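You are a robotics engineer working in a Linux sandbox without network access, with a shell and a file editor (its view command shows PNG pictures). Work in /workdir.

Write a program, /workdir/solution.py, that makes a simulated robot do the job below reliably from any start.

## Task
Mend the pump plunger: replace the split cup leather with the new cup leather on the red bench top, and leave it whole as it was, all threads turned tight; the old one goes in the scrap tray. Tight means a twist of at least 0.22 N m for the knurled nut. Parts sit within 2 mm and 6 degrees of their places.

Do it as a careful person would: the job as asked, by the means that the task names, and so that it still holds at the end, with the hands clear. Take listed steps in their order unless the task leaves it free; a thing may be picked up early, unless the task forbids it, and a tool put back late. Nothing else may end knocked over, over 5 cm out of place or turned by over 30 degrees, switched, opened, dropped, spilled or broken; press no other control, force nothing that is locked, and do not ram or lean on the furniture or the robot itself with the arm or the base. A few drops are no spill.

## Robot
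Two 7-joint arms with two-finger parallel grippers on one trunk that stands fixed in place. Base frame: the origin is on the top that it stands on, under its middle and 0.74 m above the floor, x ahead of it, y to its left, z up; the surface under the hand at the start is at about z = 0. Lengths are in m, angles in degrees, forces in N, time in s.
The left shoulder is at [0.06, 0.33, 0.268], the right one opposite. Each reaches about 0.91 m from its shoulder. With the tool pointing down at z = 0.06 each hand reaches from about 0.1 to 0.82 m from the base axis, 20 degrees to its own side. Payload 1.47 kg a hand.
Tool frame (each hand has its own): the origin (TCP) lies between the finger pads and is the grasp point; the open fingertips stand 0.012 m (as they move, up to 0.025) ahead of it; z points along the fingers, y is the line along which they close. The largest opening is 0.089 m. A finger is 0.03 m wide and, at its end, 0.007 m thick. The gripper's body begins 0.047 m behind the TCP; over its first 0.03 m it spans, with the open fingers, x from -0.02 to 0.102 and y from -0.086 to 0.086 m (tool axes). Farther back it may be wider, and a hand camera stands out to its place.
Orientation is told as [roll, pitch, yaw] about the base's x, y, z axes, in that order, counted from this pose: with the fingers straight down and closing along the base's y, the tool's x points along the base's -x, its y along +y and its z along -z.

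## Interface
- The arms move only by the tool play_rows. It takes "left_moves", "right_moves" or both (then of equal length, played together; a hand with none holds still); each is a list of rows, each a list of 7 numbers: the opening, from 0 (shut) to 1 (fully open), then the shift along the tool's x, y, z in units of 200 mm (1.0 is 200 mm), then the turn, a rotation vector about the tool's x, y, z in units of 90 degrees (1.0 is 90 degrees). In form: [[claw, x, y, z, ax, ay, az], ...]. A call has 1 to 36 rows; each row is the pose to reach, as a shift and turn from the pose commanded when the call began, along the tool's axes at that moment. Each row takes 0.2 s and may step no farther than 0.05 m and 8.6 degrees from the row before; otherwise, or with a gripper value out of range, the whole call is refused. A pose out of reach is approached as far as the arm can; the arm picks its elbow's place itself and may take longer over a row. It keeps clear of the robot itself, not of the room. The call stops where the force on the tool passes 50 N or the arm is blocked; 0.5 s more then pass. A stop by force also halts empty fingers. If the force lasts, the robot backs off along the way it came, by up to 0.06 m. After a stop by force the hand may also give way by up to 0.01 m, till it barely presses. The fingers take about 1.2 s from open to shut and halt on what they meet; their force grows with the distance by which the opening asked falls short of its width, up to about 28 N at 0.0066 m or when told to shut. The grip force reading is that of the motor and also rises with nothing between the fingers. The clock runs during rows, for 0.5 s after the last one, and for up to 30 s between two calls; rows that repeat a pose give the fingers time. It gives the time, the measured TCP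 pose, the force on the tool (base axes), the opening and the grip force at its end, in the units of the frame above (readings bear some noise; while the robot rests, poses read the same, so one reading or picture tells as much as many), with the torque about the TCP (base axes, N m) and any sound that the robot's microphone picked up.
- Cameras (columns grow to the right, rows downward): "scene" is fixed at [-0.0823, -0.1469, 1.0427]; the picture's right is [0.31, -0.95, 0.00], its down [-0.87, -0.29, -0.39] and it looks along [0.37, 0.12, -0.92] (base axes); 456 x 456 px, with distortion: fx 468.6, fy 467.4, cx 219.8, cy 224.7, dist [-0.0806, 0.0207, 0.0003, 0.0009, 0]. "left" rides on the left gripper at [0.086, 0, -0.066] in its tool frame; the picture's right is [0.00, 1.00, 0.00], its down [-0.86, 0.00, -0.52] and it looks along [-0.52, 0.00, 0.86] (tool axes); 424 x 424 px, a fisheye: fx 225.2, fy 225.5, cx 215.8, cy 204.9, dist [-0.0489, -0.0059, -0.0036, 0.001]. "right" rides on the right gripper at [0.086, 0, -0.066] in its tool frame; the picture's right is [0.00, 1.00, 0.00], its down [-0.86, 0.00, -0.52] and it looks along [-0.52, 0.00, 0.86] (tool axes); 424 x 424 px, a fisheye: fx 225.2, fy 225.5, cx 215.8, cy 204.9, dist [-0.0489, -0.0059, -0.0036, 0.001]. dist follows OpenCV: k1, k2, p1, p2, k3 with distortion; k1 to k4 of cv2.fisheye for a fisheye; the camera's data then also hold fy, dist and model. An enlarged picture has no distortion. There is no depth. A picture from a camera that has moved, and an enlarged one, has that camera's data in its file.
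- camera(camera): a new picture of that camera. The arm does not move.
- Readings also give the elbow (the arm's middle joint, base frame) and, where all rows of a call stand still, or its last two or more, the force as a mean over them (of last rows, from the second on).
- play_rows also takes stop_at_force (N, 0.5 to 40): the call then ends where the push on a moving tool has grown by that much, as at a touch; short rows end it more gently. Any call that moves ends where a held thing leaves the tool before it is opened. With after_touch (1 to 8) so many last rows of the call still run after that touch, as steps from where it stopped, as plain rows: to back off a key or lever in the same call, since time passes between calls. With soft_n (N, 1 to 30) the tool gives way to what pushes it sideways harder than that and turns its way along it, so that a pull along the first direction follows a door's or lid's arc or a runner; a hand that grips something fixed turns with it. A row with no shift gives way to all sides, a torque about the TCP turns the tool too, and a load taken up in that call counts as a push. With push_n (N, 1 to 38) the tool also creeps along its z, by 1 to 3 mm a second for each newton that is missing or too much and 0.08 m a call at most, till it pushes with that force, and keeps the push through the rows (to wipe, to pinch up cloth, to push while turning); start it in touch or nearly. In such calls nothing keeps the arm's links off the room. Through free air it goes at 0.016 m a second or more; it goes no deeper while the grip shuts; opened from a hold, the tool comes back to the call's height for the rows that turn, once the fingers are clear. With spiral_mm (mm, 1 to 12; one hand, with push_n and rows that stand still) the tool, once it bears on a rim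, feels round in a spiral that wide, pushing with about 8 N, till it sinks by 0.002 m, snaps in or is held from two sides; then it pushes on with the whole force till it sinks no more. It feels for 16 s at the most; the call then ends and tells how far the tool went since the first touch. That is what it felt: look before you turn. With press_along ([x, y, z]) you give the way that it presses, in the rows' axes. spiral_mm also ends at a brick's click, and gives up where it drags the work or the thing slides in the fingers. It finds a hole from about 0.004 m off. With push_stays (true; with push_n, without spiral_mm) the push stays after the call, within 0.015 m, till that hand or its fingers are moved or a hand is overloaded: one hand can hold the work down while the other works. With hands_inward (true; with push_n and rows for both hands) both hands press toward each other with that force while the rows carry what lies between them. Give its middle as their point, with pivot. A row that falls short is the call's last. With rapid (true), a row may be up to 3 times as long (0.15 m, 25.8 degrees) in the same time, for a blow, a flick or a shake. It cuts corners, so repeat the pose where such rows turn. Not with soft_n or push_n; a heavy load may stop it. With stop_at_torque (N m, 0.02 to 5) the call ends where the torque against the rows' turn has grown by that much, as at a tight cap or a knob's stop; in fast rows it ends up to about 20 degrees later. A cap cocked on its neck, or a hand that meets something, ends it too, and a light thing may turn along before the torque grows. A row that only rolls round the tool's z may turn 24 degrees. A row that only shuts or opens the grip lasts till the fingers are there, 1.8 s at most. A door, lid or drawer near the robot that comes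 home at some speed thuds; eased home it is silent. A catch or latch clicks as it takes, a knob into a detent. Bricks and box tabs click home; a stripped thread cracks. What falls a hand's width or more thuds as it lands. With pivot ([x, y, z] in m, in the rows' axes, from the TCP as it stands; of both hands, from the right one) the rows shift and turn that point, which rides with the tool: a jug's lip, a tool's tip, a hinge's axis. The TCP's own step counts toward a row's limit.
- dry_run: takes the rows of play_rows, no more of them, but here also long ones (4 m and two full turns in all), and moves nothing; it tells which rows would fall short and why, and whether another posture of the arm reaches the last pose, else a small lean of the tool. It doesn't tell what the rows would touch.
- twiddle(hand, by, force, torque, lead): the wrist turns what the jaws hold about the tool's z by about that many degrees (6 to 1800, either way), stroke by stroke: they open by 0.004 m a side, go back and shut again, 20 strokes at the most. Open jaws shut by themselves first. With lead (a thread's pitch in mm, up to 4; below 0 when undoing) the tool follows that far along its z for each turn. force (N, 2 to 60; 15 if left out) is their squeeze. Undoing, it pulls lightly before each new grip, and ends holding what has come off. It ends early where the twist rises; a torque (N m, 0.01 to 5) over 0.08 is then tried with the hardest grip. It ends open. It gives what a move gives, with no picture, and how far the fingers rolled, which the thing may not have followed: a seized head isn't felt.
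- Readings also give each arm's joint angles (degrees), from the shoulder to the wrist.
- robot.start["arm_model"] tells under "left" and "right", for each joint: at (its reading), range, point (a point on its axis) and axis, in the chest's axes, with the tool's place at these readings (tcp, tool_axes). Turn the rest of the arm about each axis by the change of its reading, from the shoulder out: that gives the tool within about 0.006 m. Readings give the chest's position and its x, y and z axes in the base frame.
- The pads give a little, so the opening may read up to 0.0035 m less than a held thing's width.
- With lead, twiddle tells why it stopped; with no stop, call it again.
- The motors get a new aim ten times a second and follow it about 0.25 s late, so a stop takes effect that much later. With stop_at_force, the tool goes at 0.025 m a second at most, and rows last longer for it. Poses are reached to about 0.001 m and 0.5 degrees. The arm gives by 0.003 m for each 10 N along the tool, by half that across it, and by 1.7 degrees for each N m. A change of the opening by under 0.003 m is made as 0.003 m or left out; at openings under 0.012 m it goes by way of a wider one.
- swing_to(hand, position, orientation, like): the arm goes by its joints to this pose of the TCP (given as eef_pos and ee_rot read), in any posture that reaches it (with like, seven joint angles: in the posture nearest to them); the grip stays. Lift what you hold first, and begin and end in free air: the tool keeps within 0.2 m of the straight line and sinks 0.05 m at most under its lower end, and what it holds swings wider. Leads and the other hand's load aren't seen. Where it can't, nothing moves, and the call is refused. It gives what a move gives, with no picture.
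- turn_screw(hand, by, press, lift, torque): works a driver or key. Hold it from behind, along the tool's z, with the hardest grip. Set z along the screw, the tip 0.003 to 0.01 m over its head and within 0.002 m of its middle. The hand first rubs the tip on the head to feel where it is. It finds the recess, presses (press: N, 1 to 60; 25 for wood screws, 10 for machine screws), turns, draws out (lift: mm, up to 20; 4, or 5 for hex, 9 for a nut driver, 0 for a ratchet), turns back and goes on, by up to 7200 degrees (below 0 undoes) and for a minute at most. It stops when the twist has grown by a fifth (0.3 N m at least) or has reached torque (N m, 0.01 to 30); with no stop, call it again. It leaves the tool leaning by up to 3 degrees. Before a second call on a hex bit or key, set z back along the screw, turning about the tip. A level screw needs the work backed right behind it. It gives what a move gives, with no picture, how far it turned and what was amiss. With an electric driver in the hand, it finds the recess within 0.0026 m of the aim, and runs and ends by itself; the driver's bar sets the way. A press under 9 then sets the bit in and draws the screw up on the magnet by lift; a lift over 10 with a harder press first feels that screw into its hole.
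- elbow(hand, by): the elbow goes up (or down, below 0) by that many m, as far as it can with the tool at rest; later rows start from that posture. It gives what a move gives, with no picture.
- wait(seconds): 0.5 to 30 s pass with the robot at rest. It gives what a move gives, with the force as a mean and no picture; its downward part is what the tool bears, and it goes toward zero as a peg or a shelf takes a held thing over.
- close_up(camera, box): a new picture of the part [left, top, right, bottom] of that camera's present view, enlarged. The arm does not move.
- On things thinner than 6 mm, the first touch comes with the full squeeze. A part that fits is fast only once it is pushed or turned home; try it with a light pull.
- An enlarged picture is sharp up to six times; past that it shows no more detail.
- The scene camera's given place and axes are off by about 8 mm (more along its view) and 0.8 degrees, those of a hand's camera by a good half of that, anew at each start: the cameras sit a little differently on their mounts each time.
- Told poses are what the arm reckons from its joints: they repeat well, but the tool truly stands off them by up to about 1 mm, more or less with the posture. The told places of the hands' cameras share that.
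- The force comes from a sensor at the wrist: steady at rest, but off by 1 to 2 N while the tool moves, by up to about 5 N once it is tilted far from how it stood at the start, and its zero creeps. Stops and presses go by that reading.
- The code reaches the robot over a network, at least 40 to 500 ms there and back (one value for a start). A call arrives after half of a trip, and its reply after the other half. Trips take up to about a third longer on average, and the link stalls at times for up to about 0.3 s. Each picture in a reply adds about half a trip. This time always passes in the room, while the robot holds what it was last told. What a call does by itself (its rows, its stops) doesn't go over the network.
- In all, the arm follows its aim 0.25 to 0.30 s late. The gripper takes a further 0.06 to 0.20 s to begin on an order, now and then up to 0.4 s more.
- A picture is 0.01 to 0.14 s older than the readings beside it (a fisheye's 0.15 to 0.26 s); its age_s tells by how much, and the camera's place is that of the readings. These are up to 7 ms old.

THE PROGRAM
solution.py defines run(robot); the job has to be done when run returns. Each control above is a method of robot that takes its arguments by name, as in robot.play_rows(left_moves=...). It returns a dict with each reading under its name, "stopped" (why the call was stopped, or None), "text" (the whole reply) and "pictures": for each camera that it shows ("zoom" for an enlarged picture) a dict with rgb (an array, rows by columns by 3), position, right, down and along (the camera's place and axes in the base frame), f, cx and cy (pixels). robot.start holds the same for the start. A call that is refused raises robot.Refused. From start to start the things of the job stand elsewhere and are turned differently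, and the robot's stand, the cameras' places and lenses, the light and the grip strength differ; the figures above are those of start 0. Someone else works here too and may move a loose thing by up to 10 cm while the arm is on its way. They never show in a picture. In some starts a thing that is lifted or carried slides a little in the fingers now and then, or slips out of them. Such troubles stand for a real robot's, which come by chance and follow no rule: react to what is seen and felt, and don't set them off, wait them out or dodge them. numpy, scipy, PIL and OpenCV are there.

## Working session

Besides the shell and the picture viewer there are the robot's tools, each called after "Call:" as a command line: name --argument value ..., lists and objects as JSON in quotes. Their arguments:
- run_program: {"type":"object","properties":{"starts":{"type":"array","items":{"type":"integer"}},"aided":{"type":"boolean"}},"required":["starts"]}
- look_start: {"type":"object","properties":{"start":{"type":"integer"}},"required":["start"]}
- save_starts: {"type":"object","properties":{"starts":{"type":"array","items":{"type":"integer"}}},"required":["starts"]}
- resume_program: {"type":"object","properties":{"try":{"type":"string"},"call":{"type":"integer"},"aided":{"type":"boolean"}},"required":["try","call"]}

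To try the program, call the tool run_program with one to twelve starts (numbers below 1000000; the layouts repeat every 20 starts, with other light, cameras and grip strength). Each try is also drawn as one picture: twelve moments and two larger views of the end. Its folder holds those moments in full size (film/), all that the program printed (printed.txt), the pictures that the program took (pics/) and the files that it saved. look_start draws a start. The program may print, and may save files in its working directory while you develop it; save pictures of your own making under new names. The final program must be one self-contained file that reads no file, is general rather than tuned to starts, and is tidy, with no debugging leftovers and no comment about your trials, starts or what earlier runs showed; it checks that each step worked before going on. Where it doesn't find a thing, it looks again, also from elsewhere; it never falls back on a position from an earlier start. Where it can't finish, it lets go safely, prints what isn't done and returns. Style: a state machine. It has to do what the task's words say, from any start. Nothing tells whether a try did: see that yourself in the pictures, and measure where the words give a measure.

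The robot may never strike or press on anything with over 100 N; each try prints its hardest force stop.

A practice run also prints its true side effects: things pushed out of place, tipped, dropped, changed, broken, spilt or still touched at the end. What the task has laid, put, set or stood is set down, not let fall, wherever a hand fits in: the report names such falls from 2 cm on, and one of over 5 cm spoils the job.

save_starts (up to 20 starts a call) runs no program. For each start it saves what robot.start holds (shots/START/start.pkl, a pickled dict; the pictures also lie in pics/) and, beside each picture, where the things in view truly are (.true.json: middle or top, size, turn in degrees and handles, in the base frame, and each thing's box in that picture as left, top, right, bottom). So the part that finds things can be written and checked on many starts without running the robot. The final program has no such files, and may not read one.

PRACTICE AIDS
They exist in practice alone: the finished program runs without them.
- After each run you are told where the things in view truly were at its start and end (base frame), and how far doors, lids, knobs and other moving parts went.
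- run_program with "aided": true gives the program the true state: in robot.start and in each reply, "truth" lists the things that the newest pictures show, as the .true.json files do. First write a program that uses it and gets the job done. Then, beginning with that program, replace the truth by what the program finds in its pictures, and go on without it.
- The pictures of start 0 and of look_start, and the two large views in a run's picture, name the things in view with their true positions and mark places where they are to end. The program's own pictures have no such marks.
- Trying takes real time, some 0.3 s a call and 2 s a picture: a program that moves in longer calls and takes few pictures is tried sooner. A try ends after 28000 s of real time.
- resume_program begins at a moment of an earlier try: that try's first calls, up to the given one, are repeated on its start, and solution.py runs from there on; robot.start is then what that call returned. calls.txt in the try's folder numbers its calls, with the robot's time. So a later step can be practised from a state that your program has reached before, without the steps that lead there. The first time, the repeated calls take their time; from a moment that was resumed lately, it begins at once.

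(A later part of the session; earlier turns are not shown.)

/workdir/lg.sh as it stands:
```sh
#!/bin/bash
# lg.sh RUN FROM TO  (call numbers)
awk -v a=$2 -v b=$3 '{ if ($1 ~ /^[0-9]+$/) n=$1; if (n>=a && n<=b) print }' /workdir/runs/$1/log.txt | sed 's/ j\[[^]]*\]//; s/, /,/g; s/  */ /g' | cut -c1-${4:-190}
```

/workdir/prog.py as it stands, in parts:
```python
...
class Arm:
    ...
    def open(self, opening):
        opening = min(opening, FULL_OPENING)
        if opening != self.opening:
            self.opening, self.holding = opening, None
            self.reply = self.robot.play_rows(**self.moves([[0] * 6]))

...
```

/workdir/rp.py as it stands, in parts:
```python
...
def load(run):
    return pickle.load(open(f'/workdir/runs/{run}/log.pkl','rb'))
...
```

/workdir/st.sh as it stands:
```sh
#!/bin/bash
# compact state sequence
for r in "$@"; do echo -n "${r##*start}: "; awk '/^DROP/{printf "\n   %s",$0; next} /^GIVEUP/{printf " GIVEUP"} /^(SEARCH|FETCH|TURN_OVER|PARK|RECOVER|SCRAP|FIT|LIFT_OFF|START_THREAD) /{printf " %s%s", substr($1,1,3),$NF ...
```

Call:
run_program --starts '[80017,80001,80009,80012,80016,80003]' --aided true

```text
start 80017: the program ran to its end; ended at 853 s after 472 calls; force stops 0; side effects: none; picture: runs/038_start80017/film.png
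truly, at the start (base frame, m): cup leather middle [0.312, -0.06, 0.008], turned -161.0 degrees; brass spacer middle [0.22, -0.05, 0.085], turned -90.0 degrees; cup leather middle [0.22, -0.05, 0.094], turned -90.0 degrees; iron follower middle [0.22, -0.05, 0.109], turned -90.0 degrees; fibre washer middle [0.22, -0.05, 0.119], turned -90.0 degrees; knurled nut middle [0.22, -0.05, 0.129], turned -90.0 degrees; split cup leather middle [0.22, -0.05, 0.064], turned -90.0 degrees; plunger scrap top [0.23, -0.25, 0.004], turned -90.0 degrees; plunger leaflet middle [0.516, 0.01, 0.133], turned -84.0 degrees
truly, at the end (base frame, m): cup leather middle [0.22, -0.05, 0.064], turned -136.0 degrees; brass spacer middle [0.22, -0.05, 0.085], turned -90.0 degrees; cup leather middle [0.22, -0.05, 0.094], turned -60.0 degrees; iron follower middle [0.22, -0.05, 0.109], turned -94.0 degrees; fibre washer middle [0.221, -0.05, 0.119], turned -96.0 degrees; knurled nut middle [0.22, -0.05, 0.129], turned -106.0 degrees; split cup leather middle [0.228, -0.252, 0.012], turned -141.0 degrees; plunger scrap top [0.23, -0.25, 0.004], turned -90.0 degrees; scrap tray middle [0.23, -0.25, 0.014], turned -90.0 degrees; plunger leaflet middle [0.516, 0.01, 0.133], turned -84.0 degrees
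SLIDE LIFT_OFF cup leather 10.5
SLIDE LIFT_OFF brass spacer 15.5
SLIDE LIFT_OFF split cup leather 4.6
The split cup leather left the fingers.
SLIDE FETCH cup leather 9.9
SLIDE FETCH brass spacer 18.4
SLIDE FETCH cup leather 9.5
SLIDE FETCH knurled nut 9.8
The knurled nut left the fingers.
The plunger is mended.

start 80001: the program ran to its end; ended at 840 s after 377 calls; force stops 0; side effects: none; picture: runs/038_start80001/film.png
truly, at the start (base frame, m): cup leather middle [0.357, 0.334, 0.008], turned -137.0 degrees; brass spacer middle [0.332, 0.163, 0.085], turned -135.0 degrees; cup leather middle [0.332, 0.163, 0.094], turned -135.0 degrees; iron follower middle [0.332, 0.163, 0.109], turned -135.0 degrees; fibre washer middle [0.332, 0.163, 0.119], turned -135.0 degrees; knurled nut middle [0.332, 0.163, 0.129], turned -135.0 degrees; split cup leather middle [0.332, 0.163, 0.064], turned -135.0 degrees; plunger scrap top [0.198, 0.014, 0.004], turned -135.0 degrees; plunger leaflet middle [0.57, 0.08, 0.133], turned -120.0 degrees; scrap tray middle [0.198, 0.014, 0.014], turned -135.0 degrees
truly, at the end (base frame, m): cup leather middle [0.332, 0.163, 0.064], turned 166.0 degrees; brass spacer middle [0.332, 0.163, 0.085], turned -176.0 degrees; cup leather middle [0.333, 0.163, 0.094], turned -157.0 degrees; iron follower middle [0.333, 0.163, 0.109], turned -140.0 degrees; fibre washer middle [0.333, 0.163, 0.119], turned -132.0 degrees; knurled nut middle [0.332, 0.163, 0.129], turned 19.0 degrees; split cup leather middle [0.191, 0.008, 0.012], turned -152.0 degrees; plunger scrap top [0.198, 0.014, 0.004], turned -135.0 degrees; plunger leaflet middle [0.57, 0.08, 0.133], turned -120.0 degrees; scrap tray middle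 [0.198, 0.014, 0.014], turned -135.0 degrees
SLIDE LIFT_OFF cup leather 10.3
SLIDE LIFT_OFF brass spacer 13.8
SLIDE LIFT_OFF split cup leather 4.6
SLIDE FETCH cup leather 10.3
The cup leather left the fingers.
SLIDE FETCH brass spacer 16.4
SLIDE FETCH cup leather 9.6
SLIDE FETCH knurled nut 9.6
The plunger is mended.

start 80009: the program ran to its end; ended at 765 s after 438 calls; force stops 1, the hardest at 50 N; side effects: none; picture: runs/038_start80009/film.png
truly, at the start (base frame, m): cup leather middle [0.149, 0.081, 0.008], turned -130.0 degrees; brass spacer middle [0.262, -0.092, 0.085], turned -45.0 degrees; cup leather middle [0.262, -0.092, 0.094], turned -45.0 degrees; iron follower middle [0.262, -0.092, 0.109], turned -45.0 degrees; fibre washer middle [0.262, -0.092, 0.119], turned -45.0 degrees; knurled nut middle [0.262, -0.092, 0.129], turned -45.0 degrees; split cup leather middle [0.262, -0.092, 0.064], turned -45.0 degrees; plunger scrap top [0.41, -0.226, 0.004], turned -45.0 degrees; plunger leaflet middle [0.462, 0.025, 0.133], turned -55.0 degrees; scrap tray middle [0.41, -0.226, 0.014], turned -45.0 degrees
truly, at the end (base frame, m): cup leather middle [0.262, -0.092, 0.064], turned -116.0 degrees; brass spacer middle [0.261, -0.092, 0.085], turned -47.0 degrees; cup leather middle [0.261, -0.092, 0.094], turned 179.0 degrees; iron follower middle [0.262, -0.092, 0.109], turned -49.0 degrees; fibre washer middle [0.262, -0.092, 0.119], turned -50.0 degrees; knurled nut middle [0.262, -0.092, 0.129], turned 110.0 degrees; split cup leather middle [0.412, -0.227, 0.012], turned -60.0 degrees; plunger scrap top [0.41, -0.226, 0.004], turned -45.0 degrees; plunger leaflet middle [0.462, 0.025, 0.133], turned -55.0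 degrees; scrap tray middle [0.41, -0.226, 0.014], turned -45.0 degrees
SLIDE LIFT_OFF cup leather 9.7
SLIDE LIFT_OFF brass spacer 16.0
SLIDE LIFT_OFF split cup leather 5.1
SLIDE FETCH cup leather 9.6
SLIDE FETCH brass spacer 17.9
SLIDE FETCH cup leather 10.4
SLIDE FETCH knurled nut 10.1
The knurled nut left the fingers.
The plunger is mended.

start 80012: the program ran to its end; ended at 692 s after 389 calls; force stops 0; side effects: none; picture: runs/038_start80012/film.png
truly, at the start (base frame, m): cup leather middle [0.24, -0.012, 0.008], turned -149.0 degrees; brass spacer middle [0.32, -0.15, 0.085], turned -90.0 degrees; cup leather middle [0.32, -0.15, 0.094], turned -90.0 degrees; iron follower middle [0.32, -0.15, 0.109], turned -90.0 degrees; fibre washer middle [0.32, -0.15, 0.119], turned -90.0 degrees; knurled nut middle [0.32, -0.15, 0.129], turned -90.0 degrees; split cup leather middle [0.32, -0.15, 0.064], turned -90.0 degrees; plunger scrap top [0.33, -0.35, 0.004], turned -90.0 degrees; scrap tray middle [0.33, -0.35, 0.014], turned -90.0 degrees; plunger leaflet middle [0.597, -0.185, 0.133], turned -73.0 degrees
truly, at the end (base frame, m): cup leather middle [0.32, -0.15, 0.064], turned 146.0 degrees; brass spacer middle [0.32, -0.15, 0.085], turned -101.0 degrees; cup leather middle [0.32, -0.15, 0.094], turned 140.0 degrees; iron follower middle [0.321, -0.15, 0.109], turned -93.0 degrees; fibre washer middle [0.321, -0.15, 0.119], turned -95.0 degrees; knurled nut middle [0.32, -0.15, 0.129], turned -110.0 degrees; split cup leather middle [0.334, -0.357, 0.012], turned -120.0 degrees; plunger scrap top [0.33, -0.35, 0.004], turned -90.0 degrees; plunger leaflet middle [0.597, -0.185, 0.133], turned -73.0 degrees; scrap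 tray middle [0.33, -0.35, 0.014], turned -90.0 degrees
SLIDE LIFT_OFF cup leather 9.9
The cup leather left the fingers.
SLIDE LIFT_OFF brass spacer 16.0
SLIDE LIFT_OFF split cup leather 4.6
SLIDE FETCH cup leather 9.6
SLIDE FETCH brass spacer 16.2
SLIDE FETCH cup leather 9.7
The cup leather left the fingers.
SLIDE FETCH knurled nut 9.7
The knurled nut left the fingers.
The plunger is mended.

start 80016: the program ran to its end; ended at 870 s after 461 calls; force stops 1, the hardest at 50 N; side effects: none; picture: runs/038_start80016/film.png
truly, at the start (base frame, m): cup leather middle [0.204, 0.236, 0.008], turned -39.0 degrees; brass spacer middle [0.262, 0.092, 0.085], turned -135.0 degrees; cup leather middle [0.262, 0.092, 0.094], turned -135.0 degrees; iron follower middle [0.262, 0.092, 0.109], turned -135.0 degrees; fibre washer middle [0.262, 0.092, 0.119], turned -135.0 degrees; knurled nut middle [0.262, 0.092, 0.129], turned -135.0 degrees; split cup leather middle [0.262, 0.092, 0.064], turned -135.0 degrees; plunger scrap top [0.127, -0.057, 0.004], turned -135.0 degrees; plunger leaflet middle [0.548, 0.004, 0.133], turned -151.0 degrees; scrap tray middle [0.127, -0.057, 0.014], turned -135.0 degrees
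truly, at the end (base frame, m): cup leather middle [0.262, 0.092, 0.064], turned 7.0 degrees; brass spacer middle [0.261, 0.092, 0.085], turned -136.0 degrees; cup leather middle [0.262, 0.093, 0.094], turned -164.0 degrees; iron follower middle [0.262, 0.092, 0.109], turned -138.0 degrees; fibre washer middle [0.262, 0.093, 0.119], turned -150.0 degrees; knurled nut middle [0.262, 0.092, 0.129], turned -148.0 degrees; split cup leather middle [0.13, -0.06, 0.012], turned 144.0 degrees; plunger scrap top [0.127, -0.057, 0.004], turned -135.0 degrees; scrap tray middle [0.127, -0.057, 0.014], turned -135.0 degrees; plunger leaflet middle [0.548, 0.004, 0.133], turned -151.0 degrees
SLIDE LIFT_OFF cup leather 10.5
SLIDE LIFT_OFF brass spacer 14.8
SLIDE LIFT_OFF split cup leather 4.5
The split cup leather left the fingers.
SLIDE FETCH cup leather 10.3
SLIDE FETCH brass spacer 16.8
SLIDE FETCH cup leather 9.6
SLIDE FETCH knurled nut 9.9
The knurled nut left the fingers.
The plunger is mended.

start 80003: the program ran to its end; ended at 848 s after 468 calls; force stops 0; side effects: none; picture: runs/038_start80003/film.png
truly, at the start (base frame, m): cup leather middle [0.193, 0.142, 0.008], turned -172.0 degrees; brass spacer middle [0.17, 0.0, 0.085], turned -90.0 degrees; cup leather middle [0.17, 0.0, 0.094], turned -90.0 degrees; iron follower middle [0.17, 0.0, 0.109], turned -90.0 degrees; fibre washer middle [0.17, 0.0, 0.119], turned -90.0 degrees; knurled nut middle [0.17, 0.0, 0.129], turned -90.0 degrees; split cup leather middle [0.17, 0.0, 0.064], turned -90.0 degrees; plunger scrap top [0.18, -0.2, 0.004], turned -90.0 degrees; plunger leaflet middle [0.49, 0.012, 0.133], turned -105.0 degrees
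truly, at the end (base frame, m): cup leather middle [0.17, 0.0, 0.064], turned 41.0 degrees; brass spacer middle [0.17, 0.0, 0.085], turned -94.0 degrees; cup leather middle [0.17, 0.0, 0.094], turned -44.0 degrees; iron follower middle [0.17, 0.0, 0.109], turned -164.0 degrees; fibre washer middle [0.17, 0.0, 0.119], turned -65.0 degrees; knurled nut middle [0.17, 0.0, 0.129], turned 64.0 degrees; split cup leather middle [0.181, -0.202, 0.012], turned -95.0 degrees; plunger scrap top [0.18, -0.2, 0.004], turned -90.0 degrees; scrap tray middle [0.18, -0.2, 0.014], turned -90.0 degrees; plunger leaflet middle [0.49, 0.012, 0.133], turned -105.0 degrees
SLIDE LIFT_OFF cup leather 10.0
The cup leather left the fingers.
SLIDE LIFT_OFF brass spacer 19.3
SLIDE LIFT_OFF split cup leather 5.2
SLIDE FETCH cup leather 10.5
The cup leather left the fingers.
SLIDE FETCH brass spacer 16.2
SLIDE FETCH cup leather 10.3
The cup leather left the fingers.
SLIDE FETCH knurled nut 10.2
The knurled nut left the fingers.
The plunger is mended.
```

```bash
cd /workdir && ./st.sh runs/038_*; for r in 038_start80009 038_start80016; do echo == $r; n=$(grep -n "^FIT knurled" runs/$r/log.txt | head -1 | cut -d: -f1); sed -n "$((n-4)),$((n+34))p" runs/$r/log.txt | sed 's/ j\[[^]]*\]//; s/, /,/g; s/  */ /g' | cut -c1-210; done
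```

```text
80001:  PAR107 LIF112 PAR117 LIF122 PAR127 LIF132 REC137 LIF139 PAR144 LIF149 PAR155 PAR160 LIF166 REC171 LIF173 SCR178 FET188 FET191 SEA198 FET205 FIT212 FET220 FIT228 FET239 SEA246 FET253 FIT260 FET270 FIT277 FET284 FIT291 FET298 FIT306 STA308
80003:  PAR110 LIF115 PAR120 LIF125 PAR130 LIF135 SEA141 LIF146 PAR151 LIF156 PAR162 PAR167 LIF173 SCR179 FET193 FIT200 SEA202 FET222 PAR229 FET234 TUR241 PAR251 FET256 PAR266 FET271 FIT278 FET288 FIT296 FET307 SEA315 FET322 FIT329 FET339 FIT346 FET353 FIT360 FET367 FIT375 STA377 SEA379 PAR393 FET398 FIT405 STA407
80009:  PAR110 LIF115 PAR120 LIF125 PAR130 LIF135 REC140 LIF142 PAR147 LIF152 PAR158 PAR163 LIF169 REC175 LIF177 SCR182 FET193 SEA199 FET206 FIT213 PAR239 FET244 FIT251 FET261 FIT270 FET281 SEA288 FET295 FIT303 FET310 FIT317 FET324 FIT331 FET338 FIT346 STA348 FIT350 STA352 SEA353 PAR366 FET371 FIT378 STA380
80012:  PAR107 LIF112 PAR117 LIF122 PAR127 LIF132 SEA138 LIF143 PAR148 LIF153 PAR159 PAR164 LIF169 SCR175 FET184 SEA190 FET197 FIT204 FET214 FIT222 FET233 SEA241 FET248 FIT255 FET262 FIT270 FET277 FIT285 FET292 FIT300 STA302 SEA304 PAR318 FET323 FIT330 STA332
80016:  PAR107 LIF112 PAR118 LIF123 PAR129 LIF134 REC140 LIF142 PAR148 LIF154 PAR160 PAR165 LIF170 REC175 LIF177 REC181 LIF183 SEA188 LIF193 SCR198 FET207 PAR228 FET234 SEA241 FET248 FIT256 FET268 FIT276 FET284 SEA291 FET298 FIT305 FET316 FIT323 FET330 FIT337 FET344 FIT352 STA354 SEA356 PAR376 FET381 FIT388 STA390
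80017:  PAR113 LIF118 PAR123 LIF128 PAR133 LIF138 REC143 LIF145 PAR150 LIF155 PAR161 PAR166 LIF172 REC177 LIF179 REC183 LIF185 REC189 LIF191 REC195 LIF197 REC201 LIF203 REC207 LIF209 REC213 LIF215 REC219 LIF221 SEA226 LIF231 SCR236 FET246 SEA249 FET255 SEA262 FET269 FIT279 FET291 FIT299 FET307 SEA314 FET321 FIT328 FET335 FIT342 FET349 FIT356 FET363 FIT371 STA373 SEA375 PAR389 FET394 FIT401 STA403
== 038_start80009
 344 [597.8] r p[0.3418,-0.312,0.0366] r[0.1,0.1,-156.2] F[-0.1,-0.5,0.7] Mz0.0 g0.0508 T[0.341,-0.311,0.008] y0 t0 E r0.2 t-0.1 z0.2
 SLIDE knurled nut 10.1
 345 [599.2] r p[0.3416,-0.3122,0.0366] r[0.1,0.1,-156.2] F[-0.4,-0.6,0.6] Mz0.0 g0.0364 T[0.341,-0.312,0.008] y2 t0 
 346 [600.8] r p[0.3419,-0.3119,0.0573] r[0.0,0.1,-156.2] F[0.0,-0.3,-0.5] Mz-0.01 g0.0364 T[0.341,-0.311,0.029] y2 t0 [15] E r0.3 t-0.1 z0.9
FIT knurled nut @ 346
 347 close_up
 FIT held knurled nut [342.8,-311.8,29.5] t 1 az -147 exp [341.9,-311.9,28.9] m 0.69 c 1.0
 348 [606.6] r p[0.2631,-0.0922,0.1728] r[0.2,0.1,-30.2] F[0.0,-0.6,-0.1] Mz-0.01 g0.0364 T[0.262,-0.092,0.144] y128 t0 E r0.5 t0.1 z0.1
START_THREAD knurled nut @ 348
 349 [608.0] r p[0.2629,-0.092,0.1657] r[0.1,0.1,-30.3] F[-0.4,-0.3,0.9] Mz0.01 g0.0364 T[0.262,-0.092,0.137] y127 t0 [3] STOP 4 ( E r0.5 t0.4 z0.0
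 350 [609.3] r p[0.2633,-0.0924,0.1809] r[-0.1,-0.3,-30.4] F[-0.1,-0.3,-0.3] Mz-0.01 g0.0364 T[0.262,-0.093,0.151] y127 t1 E r0.4 t-0.2 z0.2
FIT knurled nut @ 350
 351 close_up
 FIT held knurled nut [262.5,-91.9,151.3] t 1 az 61 exp [262.8,-91.8,163.2] m 0.71 c 1.0
 352 [611.5] r p[0.2634,-0.0923,0.1844] r[-0.1,-0.2,-30.3] F[-0.3,-0.6,-0.2] Mz0.0 g0.0364 T[0.262,-0.093,0.154] y127 t1 E r0.3 t0.0 z-0.2
START_THREAD knurled nut @ 352
 353 [614.5] r p[0.2637,-0.0913,0.1698] r[0.1,-0.2,-30.4] F[-0.2,0.9,3.8] Mz-0.01 g0.0 T[0.262,-0.092,0.137] y128 t0 [3] STOP 12 
SEARCH knurled nut @ 353
 354 [616.5] r p[0.264,-0.0911,0.1695] r[0.2,-0.1,-30.4] F[-0.2,-0.3,0.5] Mz0.0 g0.0508 T[0.262,-0.092,0.137] y128 t0 
 355 [618.3] r p[0.2639,-0.0927,0.1983] r[0.0,0.2,-30.4] F[-0.2,-0.5,0.6] Mz-0.01 g0.0508 T[0.262,-0.092,0.137] y128 t0 [20] E r0.3 t-0.6 z-1.7
 356 [619.8] r p[0.2639,-0.0927,0.1982] r[0.0,0.2,-30.4] F[0.0,-0.5,0.4] Mz-0.01 g0.0888 T[0.262,-0.092,0.137] y128 t0 
 357 [621.0] r p[0.2623,-0.0919,0.1981] r[0.0,0.2,-30.4] F[-0.2,-0.5,0.6] Mz-0.01 g0.0888 T[0.262,-0.092,0.137] y128 t0 E r0.1 t0.0 z-1.9
 358 close_up
 FIT level knurled nut [262.0,-91.7,137.0] t 0 az 70 exp [262.3,-92.0,137.0] m 0.77 c 1.0
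UNSCREW knurled nut @ 358
 359 [622.6] r p[0.2624,-0.092,0.198] r[-0.2,0.0,-30.4] F[-0.4,-0.7,0.6] Mz-0.01 g0.0556 T[0.262,-0.092,0.137] y128 t0 
 360 [628.8] r p[0.2624,-0.0922,0.1788] r[0.2,-0.1,129.7] F[-0.1,-0.7,0.7] Mz0.01 g0.0556 T[0.262,-0.092,0.137] y128 t0 E r-0.1 t-0.3 z-1.2
 361 [630.4] r p[0.2625,-0.0921,0.1547] r[0.2,-0.1,129.8] F[-0.1,-0.6,0.8] Mz-0.02 g0.0556 T[0.262,-0.092,0.137] y128 t0 [8] E r0.0 t-0.3 z-0.7
 362 [631.2] r p[0.2625,-0.0921,0.1548] r[0.2,-0.1,129.7] F[-0.4,-0.6,0.7] Mz-0.01 g0.0556 T[0.262,-0.092,0.137] y128 t0 E r0.0 t-0.3 z-0.6
 363 [633.1] r p[0.2626,-0.0919,0.1549] r[0.1,-0.1,129.7] F[-1.2,-1.5,3.4] Mz-0.02 g0.0396 T[0.262,-0.092,0.137] y129 t0 
 364 [633.9] r p[0.2626,-0.0919,0.1549] r[0.1,-0.1,129.7] F[0.5,0.5,-1.6] Mz-0.04 g0.0396 T[0.262,-0.092,0.137] y129 t0 E r0.3 t-0.2 z-2.1
 365 [636.3] r p[0.2616,-0.0914,0.1548] r[0.1,-0.1,-29.9] F[-1.8,1.2,0.7] Mz-0.03 g0.0364 T[0.262,-0.092,0.137] y128 t0 
 366 [638.3] r p[0.2628,-0.0914,0.162] r[-0.2,0.0,-30.2] F[-0.1,-0.6,-0.6] Mz-0.02 g0.0364 T[0.263,-0.092,0.144] y128 t0 [6] E r0.8 t-0.0 z-1.0
PARK knurled nut @ 366
 367 dry every row is in reach
 368 [642.1] r p[0.2002,0.0283,0.0807] r[0.1,-0.2,-71.1] F[-0.3,-0.7,-0.1] Mz0.0 g0.0364 T[0.199,0.027,0.063] y87 t0 E r0.3 t-0.1 z-0.7
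 369 [646.5] r p[0.2,0.028,0.0261] r[0.1,-0.2,-71.2] F[-0.3,-0.9,1.0] Mz0.0 g0.0364 T[0.199,0.027,0.008] y87 t0 [4] STOP 19 E r-0.0 t-0.0 z0.0
 370 [647.7] r p[0.2,0.028,0.026] r[0.1,-0.3,-71.2] F[0.0,-0.5,0.7] Mz-0.01 g0.056 T[0.199,0.027,0.008] y87 t0 
 371 [648.7] r p[0.2,0.0281,0.0813] r[0.2,-0.2,-71.1] F[-0.2,-0.6,0.4] Mz-0.01 g0.056 T[0.199,0.027,0.008] y87 t0 E r0.1 t0.0 z-0.1
== 038_start80016
 350 [667.9] r p[0.2405,-0.0886,0.0363] r[0.0,0.1,-66.5] F[0.0,-0.2,-0.3] Mz-0.01 g0.0507 T[0.241,-0.088,0.008] y-24 t0 E r-0.9 t-0.2 z0.0
 SLIDE knurled nut 9.9
 351 [669.4] r p[0.2407,-0.0881,0.0361] r[0.0,0.1,-66.5] F[-0.2,-0.3,0.1] Mz-0.01 g0.0394 T[0.241,-0.088,0.008] y-24 t0 
 352 [671.2] r p[0.241,-0.0883,0.0566] r[0.0,0.2,-66.5] F[0.0,0.1,-1.0] Mz0.0 g0.0394 T[0.241,-0.088,0.028] y-24 t0 [15] E r-0.4 t-0.4 z0.3
FIT knurled nut @ 352
 353 close_up
 FIT held knurled nut [241.0,-88.2,28.7] t 0 az 25 exp [241.0,-88.2,28.3] m 0.78 c 0.99
 354 [675.6] r p[0.2621,0.0916,0.1727] r[0.0,-0.1,-15.3] F[0.1,-0.2,-1.0] Mz0.0 g0.0394 T[0.262,0.092,0.145] y27 t0 E r0.0 t-0.7 z-0.3
START_THREAD knurled nut @ 354
 355 [677.2] r p[0.2617,0.0917,0.1654] r[0.0,-0.1,-15.4] F[0.2,0.0,0.1] Mz0.0 g0.0394 T[0.262,0.092,0.137] y27 t0 [3] STOP 5 ( E r-0.0 t-0.3 z0.0
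 356 [678.2] r p[0.2617,0.0916,0.1802] r[0.1,-0.1,-15.4] F[0.2,0.0,0.1] Mz0.0 g0.0 T[0.262,0.092,0.137] y27 t0 stopped in row 3 (right hand): the held thing left the tool; the commanded pose is now the measured
SEARCH knurled nut @ 356
 357 [680.0] r p[0.2617,0.0916,0.1803] r[0.0,-0.1,-15.4] F[0.0,-0.2,-0.1] Mz0.0 g0.0513 T[0.262,0.092,0.137] y27 t0 
 358 [681.5] r p[0.2615,0.0912,0.2003] r[0.0,-0.1,-15.4] F[0.1,-0.2,-0.4] Mz0.0 g0.0513 T[0.262,0.092,0.137] y27 t0 [20] E r-0.4 t0.0 z0.3
 359 [683.0] r p[0.2615,0.0913,0.2001] r[0.0,-0.1,-15.4] F[0.1,-0.2,-0.1] Mz0.0 g0.0887 T[0.262,0.092,0.137] y27 t0 
 360 [684.4] r p[0.2618,0.0922,0.1999] r[0.0,-0.1,-15.4] F[0.0,-0.2,0.0] Mz0.0 g0.0887 T[0.262,0.092,0.137] y27 t0 E r0.5 t-0.1 z-0.1
 361 close_up
 FIT level knurled nut [261.3,91.9,137.3] t 0 az -18 exp [261.5,91.8,137.0] m 0.82 c 1.0
UNSCREW knurled nut @ 361
 362 [686.3] r p[0.2618,0.0922,0.1999] r[0.0,-0.1,-15.4] F[-0.1,-0.1,-0.3] Mz0.01 g0.0561 T[0.262,0.092,0.137] y27 t0 
 363 [692.8] r p[0.2607,0.0919,0.1802] r[0.0,-0.2,144.5] F[0.0,-0.1,-0.3] Mz0.01 g0.0561 T[0.262,0.092,0.137] y27 t0 E r-0.3 t0.8 z0.2
 364 [694.5] r p[0.2614,0.0918,0.1556] r[0.0,-0.2,144.5] F[-0.1,-0.2,-0.4] Mz0.0 g0.0561 T[0.262,0.092,0.137] y27 t0 [8] E r-0.1 t0.1 z0.2
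 365 [695.5] r p[0.2615,0.0919,0.1559] r[0.0,-0.2,144.5] F[0.0,-0.1,-0.2] Mz0.0 g0.0561 T[0.262,0.092,0.137] y27 t0 E r0.1 t0.1 z0.5
 366 [697.5] r p[0.2614,0.0917,0.1559] r[0.0,-0.2,144.3] F[-0.3,0.0,0.2] Mz-0.08 g0.0371 T[0.262,0.092,0.137] y29 t0 
 367 [698.4] r p[0.2614,0.0917,0.1559] r[0.0,-0.2,144.3] F[0.2,0.9,-2.6] Mz-0.09 g0.0371 T[0.262,0.092,0.137] y29 t0 E r-0.2 t0.1 z-1.1
 368 [701.0] r p[0.2612,0.0919,0.1574] r[-0.2,-0.1,-16.2] F[-0.5,-0.4,0.3] Mz-0.24 g0.0394 T[0.262,0.092,0.137] y29 t0 
 369 [702.6] r p[0.2611,0.0917,0.1572] r[-0.2,-0.1,-15.7] F[0.0,-0.1,-0.2] Mz0.01 g0.0394 T[0.262,0.092,0.137] y29 t0 [6] STOP 5 ( E r-0.3 t0.3 z0.0
 370 [704.0] r p[0.2612,0.0918,0.1572] r[-0.2,-0.1,-15.7] F[0.2,0.0,-0.2] Mz0.0 g0.0558 T[0.262,0.092,0.137] y29 t0 
 371 [704.9] r p[0.2611,0.0919,0.156] r[-0.2,-0.1,-15.7] F[0.0,-0.1,-0.1] Mz0.0 g0.0558 T[0.262,0.092,0.137] y29 t0 E r-0.1 t0.4 z0.6
 372 [707.4] r p[0.262,0.0919,0.1559] r[0.0,-0.1,144.1] F[0.0,-0.3,-0.3] Mz0.01 g0.0558 T[0.262,0.092,0.137] y29 t0 
 373 [709.5] r p[0.2621,0.0919,0.1559] r[0.0,-0.1,144.3] F[-0.1,0.1,-0.1] Mz0.0 g0.0364 T[0.262,0.092,0.137] y32 t0 
 374 [710.4] r p[0.2621,0.0917,0.1564] r[0.0,-0.1,144.3] F[0.2,-0.2,-0.8] Mz0.01 g0.0364 T[0.262,0.092,0.137] y32 t0 E r0.1 t-0.6 z-0.6
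 375 [713.1] r p[0.2616,0.0919,0.1567] r[0.1,0.0,-15.4] F[-0.8,-0.3,-0.9] Mz0.0 g0.0364 T[0.262,0.092,0.138] y-128 t0 
 376 [715.2] r p[0.2615,0.0914,0.1631] r[0.1,0.0,-15.5] F[0.0,-0.2,-1.0] Mz0.0 g0.0364 T[0.262,0.091,0.144] y-128 t0 [6] E r-0.4 t-0.2 z0.1
PARK knurled nut @ 376
 377 dry every row is in reach
 378 [720.4] r p[0.2601,-0.1287,0.0818] r[-0.2,-0.2,-94.7] F[0.1,-0.2,-0.9] Mz0.01 g0.0364 T[0.26,-0.129,0.063] y153 t0 E r-0.3 t-0.4 z0.4
 379 [724.7] r p[0.2604,-0.1283,0.0271] r[0.3,0.0,-94.7] F[-0.4,-0.6,0.2] Mz0.02 g0.0364 T[0.26,-0.129,0.008] y153 t0 [4] STOP 18 E r0.2 t-0.4 z0.0
 380 [726.0] r p[0.2605,-0.1282,0.0271] r[0.3,0.0,-94.7] F[-0.1,-0.3,-0.3] Mz0.01 g0.0561 T[0.261,-0.128,0.008] y153 t0 
```

```bash
cd /workdir && for r in 038_start80009 038_start80016; do echo == $r; grep -n -i "force on the tool passed\|passed 50\|blocked\|overload\|stopped in row" runs/$r/log.txt | grep -v "held thing left\|as was asked" | sed 's/ j\[[^]]*\]//; s/, /,/g; s/  */ /g' | cut -c1-260; done; python - <<'EOF'
import pickle,numpy as np
for r in ('038_start80009','038_start80016'):
    s,L,F=pickle.load(open(f'/workdir/runs/{r}/log.pkl','rb'))
    for i,(n,kw,x) in enumerate(L):
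        st=x.get('stopped') or ''
        if st and 'asked' not in st and 'held thing' not in st: print(r,i+1,st[:200])
        for h in ('left','right'):
            if h+'_ft_force' in x and np.linalg.norm(x[h+'_ft_force'])>12: print(r,i+1,h,x[h+'_ft_force'],st[:300])
EOF
```

```text
== 038_start80009
232: 175 [297.8] r p[0.2635,-0.0904,0.0978] r[-0.2,0.0,-130.2] F[-1.1,-1.3,4.0] Mz0.01 g0.0241 T[0.262,-0.092,0.064] y-47 t0 stopped in row 1 (right hand): the force on the tool passed its limit at 50 N (the readings are from after the 
578: 425 [747.4] r p[0.2625,-0.0924,0.1464] r[0.0,0.1,-76.6] F[-0.7,-1.5,0.5] Mz-0.16 g0.0368 T[0.262,-0.092,0.129] y125 t0 [0.15] stopped in row 11 (right hand): the torque grew by the amount asked; the commanded pose is now the measured on E r0.0 t0.0 z0.0
== 038_start80016
232: 175 [328.6] r p[0.2624,0.0932,0.0973] r[-0.2,-0.1,-115.5] F[-6.0,0.7,2.7] Mz-0.04 g0.0241 T[0.261,0.092,0.064] y-129 t0 stopped in row 1 (right hand): the force on the tool passed its limit at 50 N (the readings are from after the 
582: 435 [831.9] r p[0.2617,0.0917,0.1474] r[0.0,0.1,-42.2] F[-0.7,-0.3,-0.3] Mz-0.11 g0.0394 T[0.262,0.092,0.129] y-129 t0 [0.15] stopped in row 6 (right hand): the torque grew by the amount asked; the commanded pose is now the measured one E r0.0 t0.0 z0.0
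038_start80009 140 right [8.0, -15.0, 12.5] 
038_start80009 175 stopped in row 1 (right hand): the force on the tool passed its limit at 50 N (the readings are from after the stop); the commanded pose is now the measured one
038_start80009 288 right [-4.4, 0.0, 15.8] 
038_start80016 175 stopped in row 1 (right hand): the force on the tool passed its limit at 50 N (the readings are from after the stop); the commanded pose is now the measured one
038_start80016 181 right [-4.8, 0.2, 11.4] 
038_start80016 187 right [-3.0, -5.0, 11.3] 
```

```bash
cd /workdir && ./lg.sh 038_start80009 169 183 200; echo; ./lg.sh 038_start80009 135 147 200; echo; ./lg.sh 038_start80009 213 240 170;  echo; ./lg.sh 038_start80017 172 186 170
```

```text
 169 [286.0] r p[0.1998,-0.2123,0.0967] r[0.0,0.2,-169.6] F[0.1,0.0,0.3] Mz0.01 g0.0616 T[0.2,-0.212,0.013] y-85 t0 E r-0.2 t-0.6 z0.0
DECIDE brass spacer @ 169
LIFT_OFF split cup leather @ 169
 170 [287.0] r p[0.1998,-0.2123,0.0965] r[0.1,0.1,-169.6] F[0.0,0.0,0.0] Mz0.01 g0.0705 T[0.261,-0.092,0.064] y-45 t0 
 171 [289.6] r p[0.2623,-0.0924,0.1695] r[0.1,-0.2,-130.1] F[0.0,-0.1,0.3] Mz0.01 g0.0705 T[0.261,-0.092,0.064] y-45 t0 E r-0.3 t-0.3 z-0.5
 172 [291.2] elbow r p[0.2621,-0.0922,0.1701] r[0.1,0.0,-130.2] F[0.0,-0.2,0.1] Mz0.01 g0.0705 T[0.261,-0.092,0.064] y-45 t0 ['right hand out of reach,approached as far as the arm can: row 1']
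 173 [295.2] r p[0.262,-0.092,0.085] r[0.2,0.0,-130.2] F[0.0,-0.2,0.5] Mz0.0 g0.0705 T[0.261,-0.092,0.064] y-45 t0 [8] E r-0.2 t0.2 z-0.5
 174 [296.0] r p[0.2619,-0.0916,0.0905] r[0.2,0.1,-130.2] F[0.2,-0.2,-0.1] Mz0.01 g0.0705 T[0.261,-0.092,0.064] y-45 t0 E r0.0 t0.5 z-0.1
 SLIDE split cup leather 5.1
 175 [297.8] r p[0.2635,-0.0904,0.0978] r[-0.2,0.0,-130.2] F[-1.1,-1.3,4.0] Mz0.01 g0.0241 T[0.262,-0.092,0.064] y-47 t0 stopped in row 1 (right hand): the force on the tool passed its limit at 50 N (
RECOVER split cup leather @ 175
 176 [299.2] r p[0.2637,-0.0903,0.0971] r[-0.2,0.0,-130.1] F[0.4,-0.4,0.4] Mz0.0 g0.0657 T[0.262,-0.092,0.064] y-47 t0 
 177 [304.2] r p[0.264,-0.091,0.2071] r[-0.3,0.1,-130.1] F[0.1,-0.4,0.0] Mz-0.01 g0.0657 T[0.262,-0.092,0.064] y-47 t0 [20] E r1.9 t-0.7 z7.1
DECIDE split cup leather @ 177
LIFT_OFF split cup leather @ 177
 178 [305.2] r p[0.2639,-0.091,0.2066] r[-0.3,0.1,-130.1] F[-0.1,-0.2,-0.1] Mz0.0 g0.0705 T[0.262,-0.092,0.064] y-47 t0 
 179 [306.2] r p[0.2643,-0.0908,0.1769] r[-0.3,0.0,-130.1] F[0.1,-0.3,0.4] Mz0.0 g0.0705 T[0.262,-0.092,0.064] y-47 t0 E r2.2 t-0.8 z6.9
 180 [310.3] r p[0.2632,-0.091,0.0899] r[-0.2,0.0,-130.2] F[-0.1,-0.5,0.2] Mz0.0 g0.0705 T[0.262,-0.092,0.064] y-47 t0 [8] E r1.3 t-0.1 z4.4
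 181 [312.2] r p[0.2631,-0.091,0.0902] r[-0.2,0.0,-130.2] F[0.0,-0.3,0.5] Mz0.0 g0.0536 T[0.262,-0.092,0.064] y-47 t1 
 182 [315.2] r p[0.2634,-0.0914,0.1506] r[-0.3,0.0,-130.1] F[0.0,-0.3,0.3] Mz0.0 g0.0536 T[0.262,-0.092,0.125] y-47 t1 [15] E r1.2 t-0.5 z4.1
SCRAP split cup leather @ 182
 183 dry every row is in reach

 135 [218.2] r p[0.1793,0.0076,0.0802] r[0.1,0.3,-59.4] F[-0.2,-0.1,0.1] Mz0.0 g0.066 T[0.179,0.008,0.008] y25 t0 E r-0.7 t0.5 z0.1
DECIDE iron follower @ 135
LIFT_OFF cup leather @ 135
 136 [219.2] r p[0.1796,0.008,0.0802] r[0.0,-0.2,-59.5] F[0.1,-0.1,0.1] Mz0.02 g0.0699 T[0.149,0.081,0.008] y-130 t0 
 137 [222.6] r p[0.2622,-0.0926,0.1696] r[-0.2,0.2,-130.3] F[-0.1,-0.2,0.2] Mz0.01 g0.0699 T[0.262,-0.092,0.094] y-45 t0 E r-0.5 t-0.4 z-0.4
 138 [225.6] r p[0.2621,-0.092,0.1104] r[-0.2,0.1,-130.2] F[0.0,-0.3,0.4] Mz0.02 g0.0699 T[0.262,-0.092,0.094] y-45 t0 [8] E r-0.1 t0.1 z-0.0
 139 [226.4] r p[0.2624,-0.0925,0.1207] r[-0.2,0.2,-130.2] F[0.2,-0.4,0.2] Mz0.0 g0.0699 T[0.262,-0.092,0.094] y-45 t0 E r-0.3 t-0.5 z0.6
 SLIDE cup leather 9.7
 140 [228.3] r p[0.2662,-0.0943,0.1263] r[0.0,0.1,-130.6] F[8.0,-15.0,12.5] Mz-0.06 g0.0424 T[0.262,-0.092,0.096] y-45 t7 
RECOVER cup leather @ 140
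 141 [230.5] r p[0.2677,-0.0961,0.1276] r[-0.1,0.0,-130.8] F[-0.1,-0.1,0.0] Mz0.02 g0.0653 T[0.262,-0.092,0.094] y-45 t0 
 142 [234.3] r p[0.2621,-0.0923,0.2006] r[-0.1,0.0,-130.3] F[0.1,-0.3,-0.1] Mz0.0 g0.0653 T[0.262,-0.092,0.094] y-45 t0 [20] E r-0.4 t-0.1 z0.6
DECIDE cup leather @ 142
LIFT_OFF cup leather @ 142
 143 [235.5] r p[0.262,-0.0923,0.2004] r[-0.1,0.0,-130.3] F[-0.1,-0.2,0.0] Mz0.0 g0.0705 T[0.262,-0.092,0.094] y-45 t0 
 144 [236.5] r p[0.2622,-0.0923,0.1701] r[-0.1,0.0,-130.3] F[0.0,-0.4,0.3] Mz0.02 g0.0705 T[0.262,-0.092,0.094] y-45 t0 E r-0.3 t-0.2 z0.1
 145 [239.5] r p[0.262,-0.092,0.11] r[-0.1,-0.1,-130.3] F[0.2,-0.3,0.2] Mz0.02 g0.0705 T[0.262,-0.092,0.094] y-45 t0 [8] E r-0.2 t0.2 z-0.4
 146 [241.4] r p[0.2621,-0.092,0.1103] r[-0.1,-0.1,-130.3] F[0.0,-0.1,0.7] Mz0.01 g0.0536 T[0.261,-0.092,0.094] y-45 t0 
 147 [243.3] r p[0.2623,-0.0918,0.1421] r[-0.1,0.0,-130.3] F[-0.1,-0.4,-0.3] Mz0.0 g0.0536 T[0.262,-0.092,0.126] y-45 t0 [15] E r0.1 t0.1 z0.7
PARK cup leather @ 147

 213 [365.6] r p[0.1414,0.0882,0.048] r[0.0,0.0,-150.9] F[0.2,-0.1,-0.1] Mz-0.01 g0.0536 T[0.14,0.087,0.028] y-132 t0 [15] E r1.5 t0.4 z3.6
FIT cup leather @ 213
 214 close_up
 FIT held cup leather [140.8,87.5,27.8] t 0 az -28 exp [141.4,88.2,31.6] m 0.83 c 1.0
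 215 [370.0] r p[0.2624,-0.0901,0.1783] r[-0.1,0.0,-130.2] F[-0.4,0.0,0.1] Mz0.0 g0.0536 T[0.261,-0.091,0.158] y-111 t0 E r0.7 t0.7 z3.1
 216 [375.9] r p[0.2628,-0.0907,0.131] r[-0.1,0.0,-130.2] F[-0.2,-0.3,0.7] Mz0.0 g0.0536 T[0.262,-0.091,0.111] y-111 t0 [4] STOP 26 E r0.5 t0.0 z0.0
 217 [377.1] r p[0.2626,-0.0905,0.1339] r[-0.1,0.1,-130.2] F[-0.2,0.2,0.1] Mz0.0 g0.0536 T[0.262,-0.091,0.114] y-111 t0 E r0.5 t0.3 z-0.1
 218 close_up
 FIT held cup leather [262.2,-91.3,114.0] t 0 az -71 exp [262.3,-91.3,113.7] m 0.81 c 1.0
 219 [379.4] r p[0.2623,-0.0908,0.1308] r[-0.1,0.0,-130.2] F[-0.4,-0.7,0.6] Mz-0.01 g0.0536 T[0.261,-0.091,0.111] y-111 t0 [4] STOP 5 ( E r0.8 t0.5 z0.0
 220 [380.6] r p[0.2626,-0.0907,0.1337] r[-0.1,0.1,-130.2] F[-0.1,-0.1,0.0] Mz0.0 g0.0536 T[0.261,-0.091,0.114] y-111 t0 E r1.1 t0.3 z-0.1
 221 close_up
 FIT held cup leather [262.2,-91.5,113.7] t 0 az -43 exp [262.2,-91.5,113.8] m 0.8 c 1.0
 222 [382.8] r p[0.263,-0.0903,0.133] r[-0.1,0.1,-130.2] F[0.1,-0.9,0.4] Mz-0.01 g0.0536 T[0.262,-0.091,0.113] y-111 t0 [4] STOP 3 ( E r-0.0 t0.3 z0.0
 223 [383.9] r p[0.2629,-0.0905,0.1351] r[-0.1,-0.2,-130.2] F[-0.4,-3.0,-0.8] Mz-0.01 g0.0536 T[0.262,-0.091,0.115] y-111 t0 E r-0.2 t0.2 z-0.9
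 224 close_up
 FIT held cup leather [262.5,-91.3,115.0] t 0 az 8 exp [262.4,-91.4,115.1] m 0.8 c 1.0
 225 [386.5] r p[0.2627,-0.0903,0.1311] r[-0.1,0.0,-130.2] F[-0.3,-0.4,0.9] Mz0.01 g0.0536 T[0.262,-0.091,0.111] y-111 t0 [4] STOP 6 ( E r0.7 t1.3 z0.0
 226 [387.7] r p[0.2628,-0.0907,0.1342] r[-0.1,0.1,-130.2] F[-0.1,-0.2,0.1] Mz0.01 g0.0536 T[0.262,-0.091,0.114] y-111 t0 E r0.5 t1.0 z0.1
 227 close_up
 FIT held cup leather [262.4,-91.5,114.2] t 0 az -47 exp [262.4,-91.4,114.1] m 0.81 c 1.0
 228 [390.0] r p[0.2628,-0.0903,0.132] r[-0.1,0.1,-130.2] F[-0.3,-0.5,0.2] Mz0.0 g0.0536 T[0.262,-0.091,0.112] y-111 t0 [4] STOP 4 ( E r0.7 t-0.4 z0.0
 229 [391.2] r p[0.2623,-0.0903,0.1342] r[-0.1,-0.1,-130.3] F[1.2,-2.6,-0.7] Mz0.01 g0.0536 T[0.261,-0.091,0.114] y-111 t0 E r0.4 t-0.0 z-0.8
 230 close_up
 FIT held cup leather [262.0,-91.2,114.1] t 0 az 9 exp [261.8,-91.2,114.2] m 0.77 c 1.0
 231 [393.9] r p[0.2625,-0.0903,0.1311] r[-0.1,0.0,-130.2] F[-0.1,-0.6,0.7] Mz0.0 g0.0536 T[0.261,-0.091,0.111] y-111 t0 [4] STOP 6 ( E r1.1 t1.1 z0.0
 232 [395.2] r p[0.2625,-0.0905,0.1342] r[-0.1,0.1,-130.2] F[0.0,-0.1,0.1] Mz0.0 g0.0536 T[0.262,-0.091,0.114] y-111 t0 E r1.0 t0.9 z0.1
 233 close_up
 FIT held cup leather [262.1,-91.3,114.2] t 0 az -48 exp [262.2,-91.4,114.1] m 0.83 c 1.0
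 234 [397.2] r p[0.2625,-0.0905,0.1334] r[-0.1,0.1,-130.2] F[0.0,-0.5,0.2] Mz0.0 g0.0536 T[0.261,-0.091,0.114] y-111 t0 [4] STOP 3 ( E r-0.2 t-0.1 z0.0
 235 [398.4] r p[0.2627,-0.0905,0.1362] r[-0.1,-0.1,-130.3] F[0.0,-2.9,-0.5] Mz-0.02 g0.0536 T[0.261,-0.091,0.116] y-112 t0 E r-0.1 t-0.2 z-0.2
 236 close_up
 FIT held cup leather [262.3,-91.5,116.2] t 0 az -1 exp [262.2,-91.4,116.2] m 0.79 c 0.98
 237 [401.1] r p[0.2632,-0.0903,0.1311] r[-0.1,0.0,-130.2] F[0.0,-0.7,0.8] Mz0.0 g0.0536 T[0.262,-0.091,0.111] y-111 t0 [4] STOP 6 ( E r0.3 t0.5 z0.0
 238 [402.3] r p[0.2631,-0.0905,0.1336] r[-0.1,-0.1,-130.3] F[-1.1,-2.9,-0.5] Mz-0.01 g0.0536 T[0.262,-0.091,0.114] y-111 t0 E r0.1 t0.5 z-0.5
 239 [403.4] r p[0.2629,-0.0903,0.1452] r[-0.1,0.1,-130.2] F[-0.1,-0.2,-0.1] Mz0.0 g0.0536 T[0.262,-0.091,0.125] y-111 t0 [15] E r0.1 t0.8 z0.2
PARK cup leather @ 239
 240 dry every row is in reach

 172 [292.5] r p[0.1193,0.0699,0.0955] r[0.2,0.0,-118.4] F[1.0,-0.2,0.0] Mz0.0 g0.0612 T[0.121,0.07,0.013] y-87 t0 E r0.2 t0.2 z-0.5
DECIDE brass spacer @ 172
LIFT_OFF split cup leather @ 172
 173 [293.7] r p[0.1193,0.0701,0.0956] r[0.2,0.0,-118.4] F[0.4,0.1,0.1] Mz0.0 g0.0706 T[0.22,-0.05,0.064] y-89 t0 
 174 [296.5] r p[0.2206,-0.0494,0.1693] r[0.0,-0.1,-119.7] F[0.3,0.1,0.2] Mz0.0 g0.0706 T[0.22,-0.05,0.064] y-89 t0 E r0.5 t-0.1 z-0.7
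 175 [300.5] r p[0.2195,-0.0501,0.0856] r[0.0,-0.2,-119.6] F[0.4,0.1,0.3] Mz0.0 g0.0706 T[0.22,-0.05,0.064] y-89 t0 [8] E r-0.6 t0.5 z0.1
 176 [301.3] r p[0.2197,-0.0499,0.0901] r[0.0,0.0,-119.6] F[0.4,0.3,0.3] Mz-0.01 g0.0706 T[0.22,-0.05,0.064] y-89 t0 E r-0.3 t0.4 z-0.0
 SLIDE split cup leather 4.6
 177 [303.9] r p[0.2209,-0.0479,0.0965] r[0.0,0.1,-119.6] F[0.2,0.4,0.7] Mz-0.11 g0.0238 T[0.22,-0.05,0.064] y-86 t0 stopped in row 1 (right hand): the held thing left th
RECOVER split cup leather @ 177
 178 [305.3] r p[0.2209,-0.0479,0.0965] r[0.0,0.1,-119.5] F[0.6,0.2,0.3] Mz0.0 g0.0648 T[0.22,-0.05,0.064] y-86 t0 
 179 [310.3] r p[0.2202,-0.0482,0.2063] r[0.1,0.1,-119.6] F[0.3,0.2,-0.3] Mz0.0 g0.0648 T[0.22,-0.05,0.064] y-86 t0 [20] E r1.4 t0.9 z6.3
DECIDE split cup leather @ 179
LIFT_OFF split cup leather @ 179
 180 [311.3] r p[0.2203,-0.048,0.2067] r[0.1,0.1,-119.5] F[0.2,0.1,0.0] Mz-0.01 g0.0698 T[0.22,-0.05,0.064] y-86 t0 
 181 [312.3] r p[0.2204,-0.0478,0.1769] r[0.1,0.1,-119.5] F[0.0,-0.2,0.5] Mz0.0 g0.0698 T[0.22,-0.05,0.064] y-86 t0 E r1.8 t0.9 z6.9
 182 [316.4] r p[0.2199,-0.0485,0.0899] r[0.0,0.1,-119.5] F[0.6,0.2,0.0] Mz0.01 g0.0698 T[0.22,-0.05,0.064] y-86 t0 [8] E r1.0 t1.0 z4.4
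 183 [319.1] r p[0.2216,-0.0464,0.097] r[0.0,0.3,-119.5] F[0.7,0.4,0.1] Mz-0.14 g0.0238 T[0.22,-0.05,0.064] y-84 t0 stopped in row 1 (right hand): the held thing left the
RECOVER split cup leather @ 183
 184 [320.5] r p[0.2215,-0.0465,0.0969] r[0.0,0.3,-119.4] F[0.3,0.3,-0.1] Mz0.0 g0.0655 T[0.22,-0.05,0.064] y-84 t0 
 185 [325.7] r p[0.2211,-0.0466,0.2116] r[0.0,0.4,-119.4] F[0.3,0.5,0.2] Mz-0.01 g0.0655 T[0.22,-0.05,0.064] y-84 t0 [20] E r3.2 t0.9 z11.6
DECIDE split cup leather @ 185
LIFT_OFF split cup leather @ 185
 186 [326.7] r p[0.2211,-0.0466,0.2115] r[0.0,0.3,-119.4] F[0.3,0.3,0.1] Mz0.0 g0.0706 T[0.22,-0.05,0.064] y-84 t0 
```

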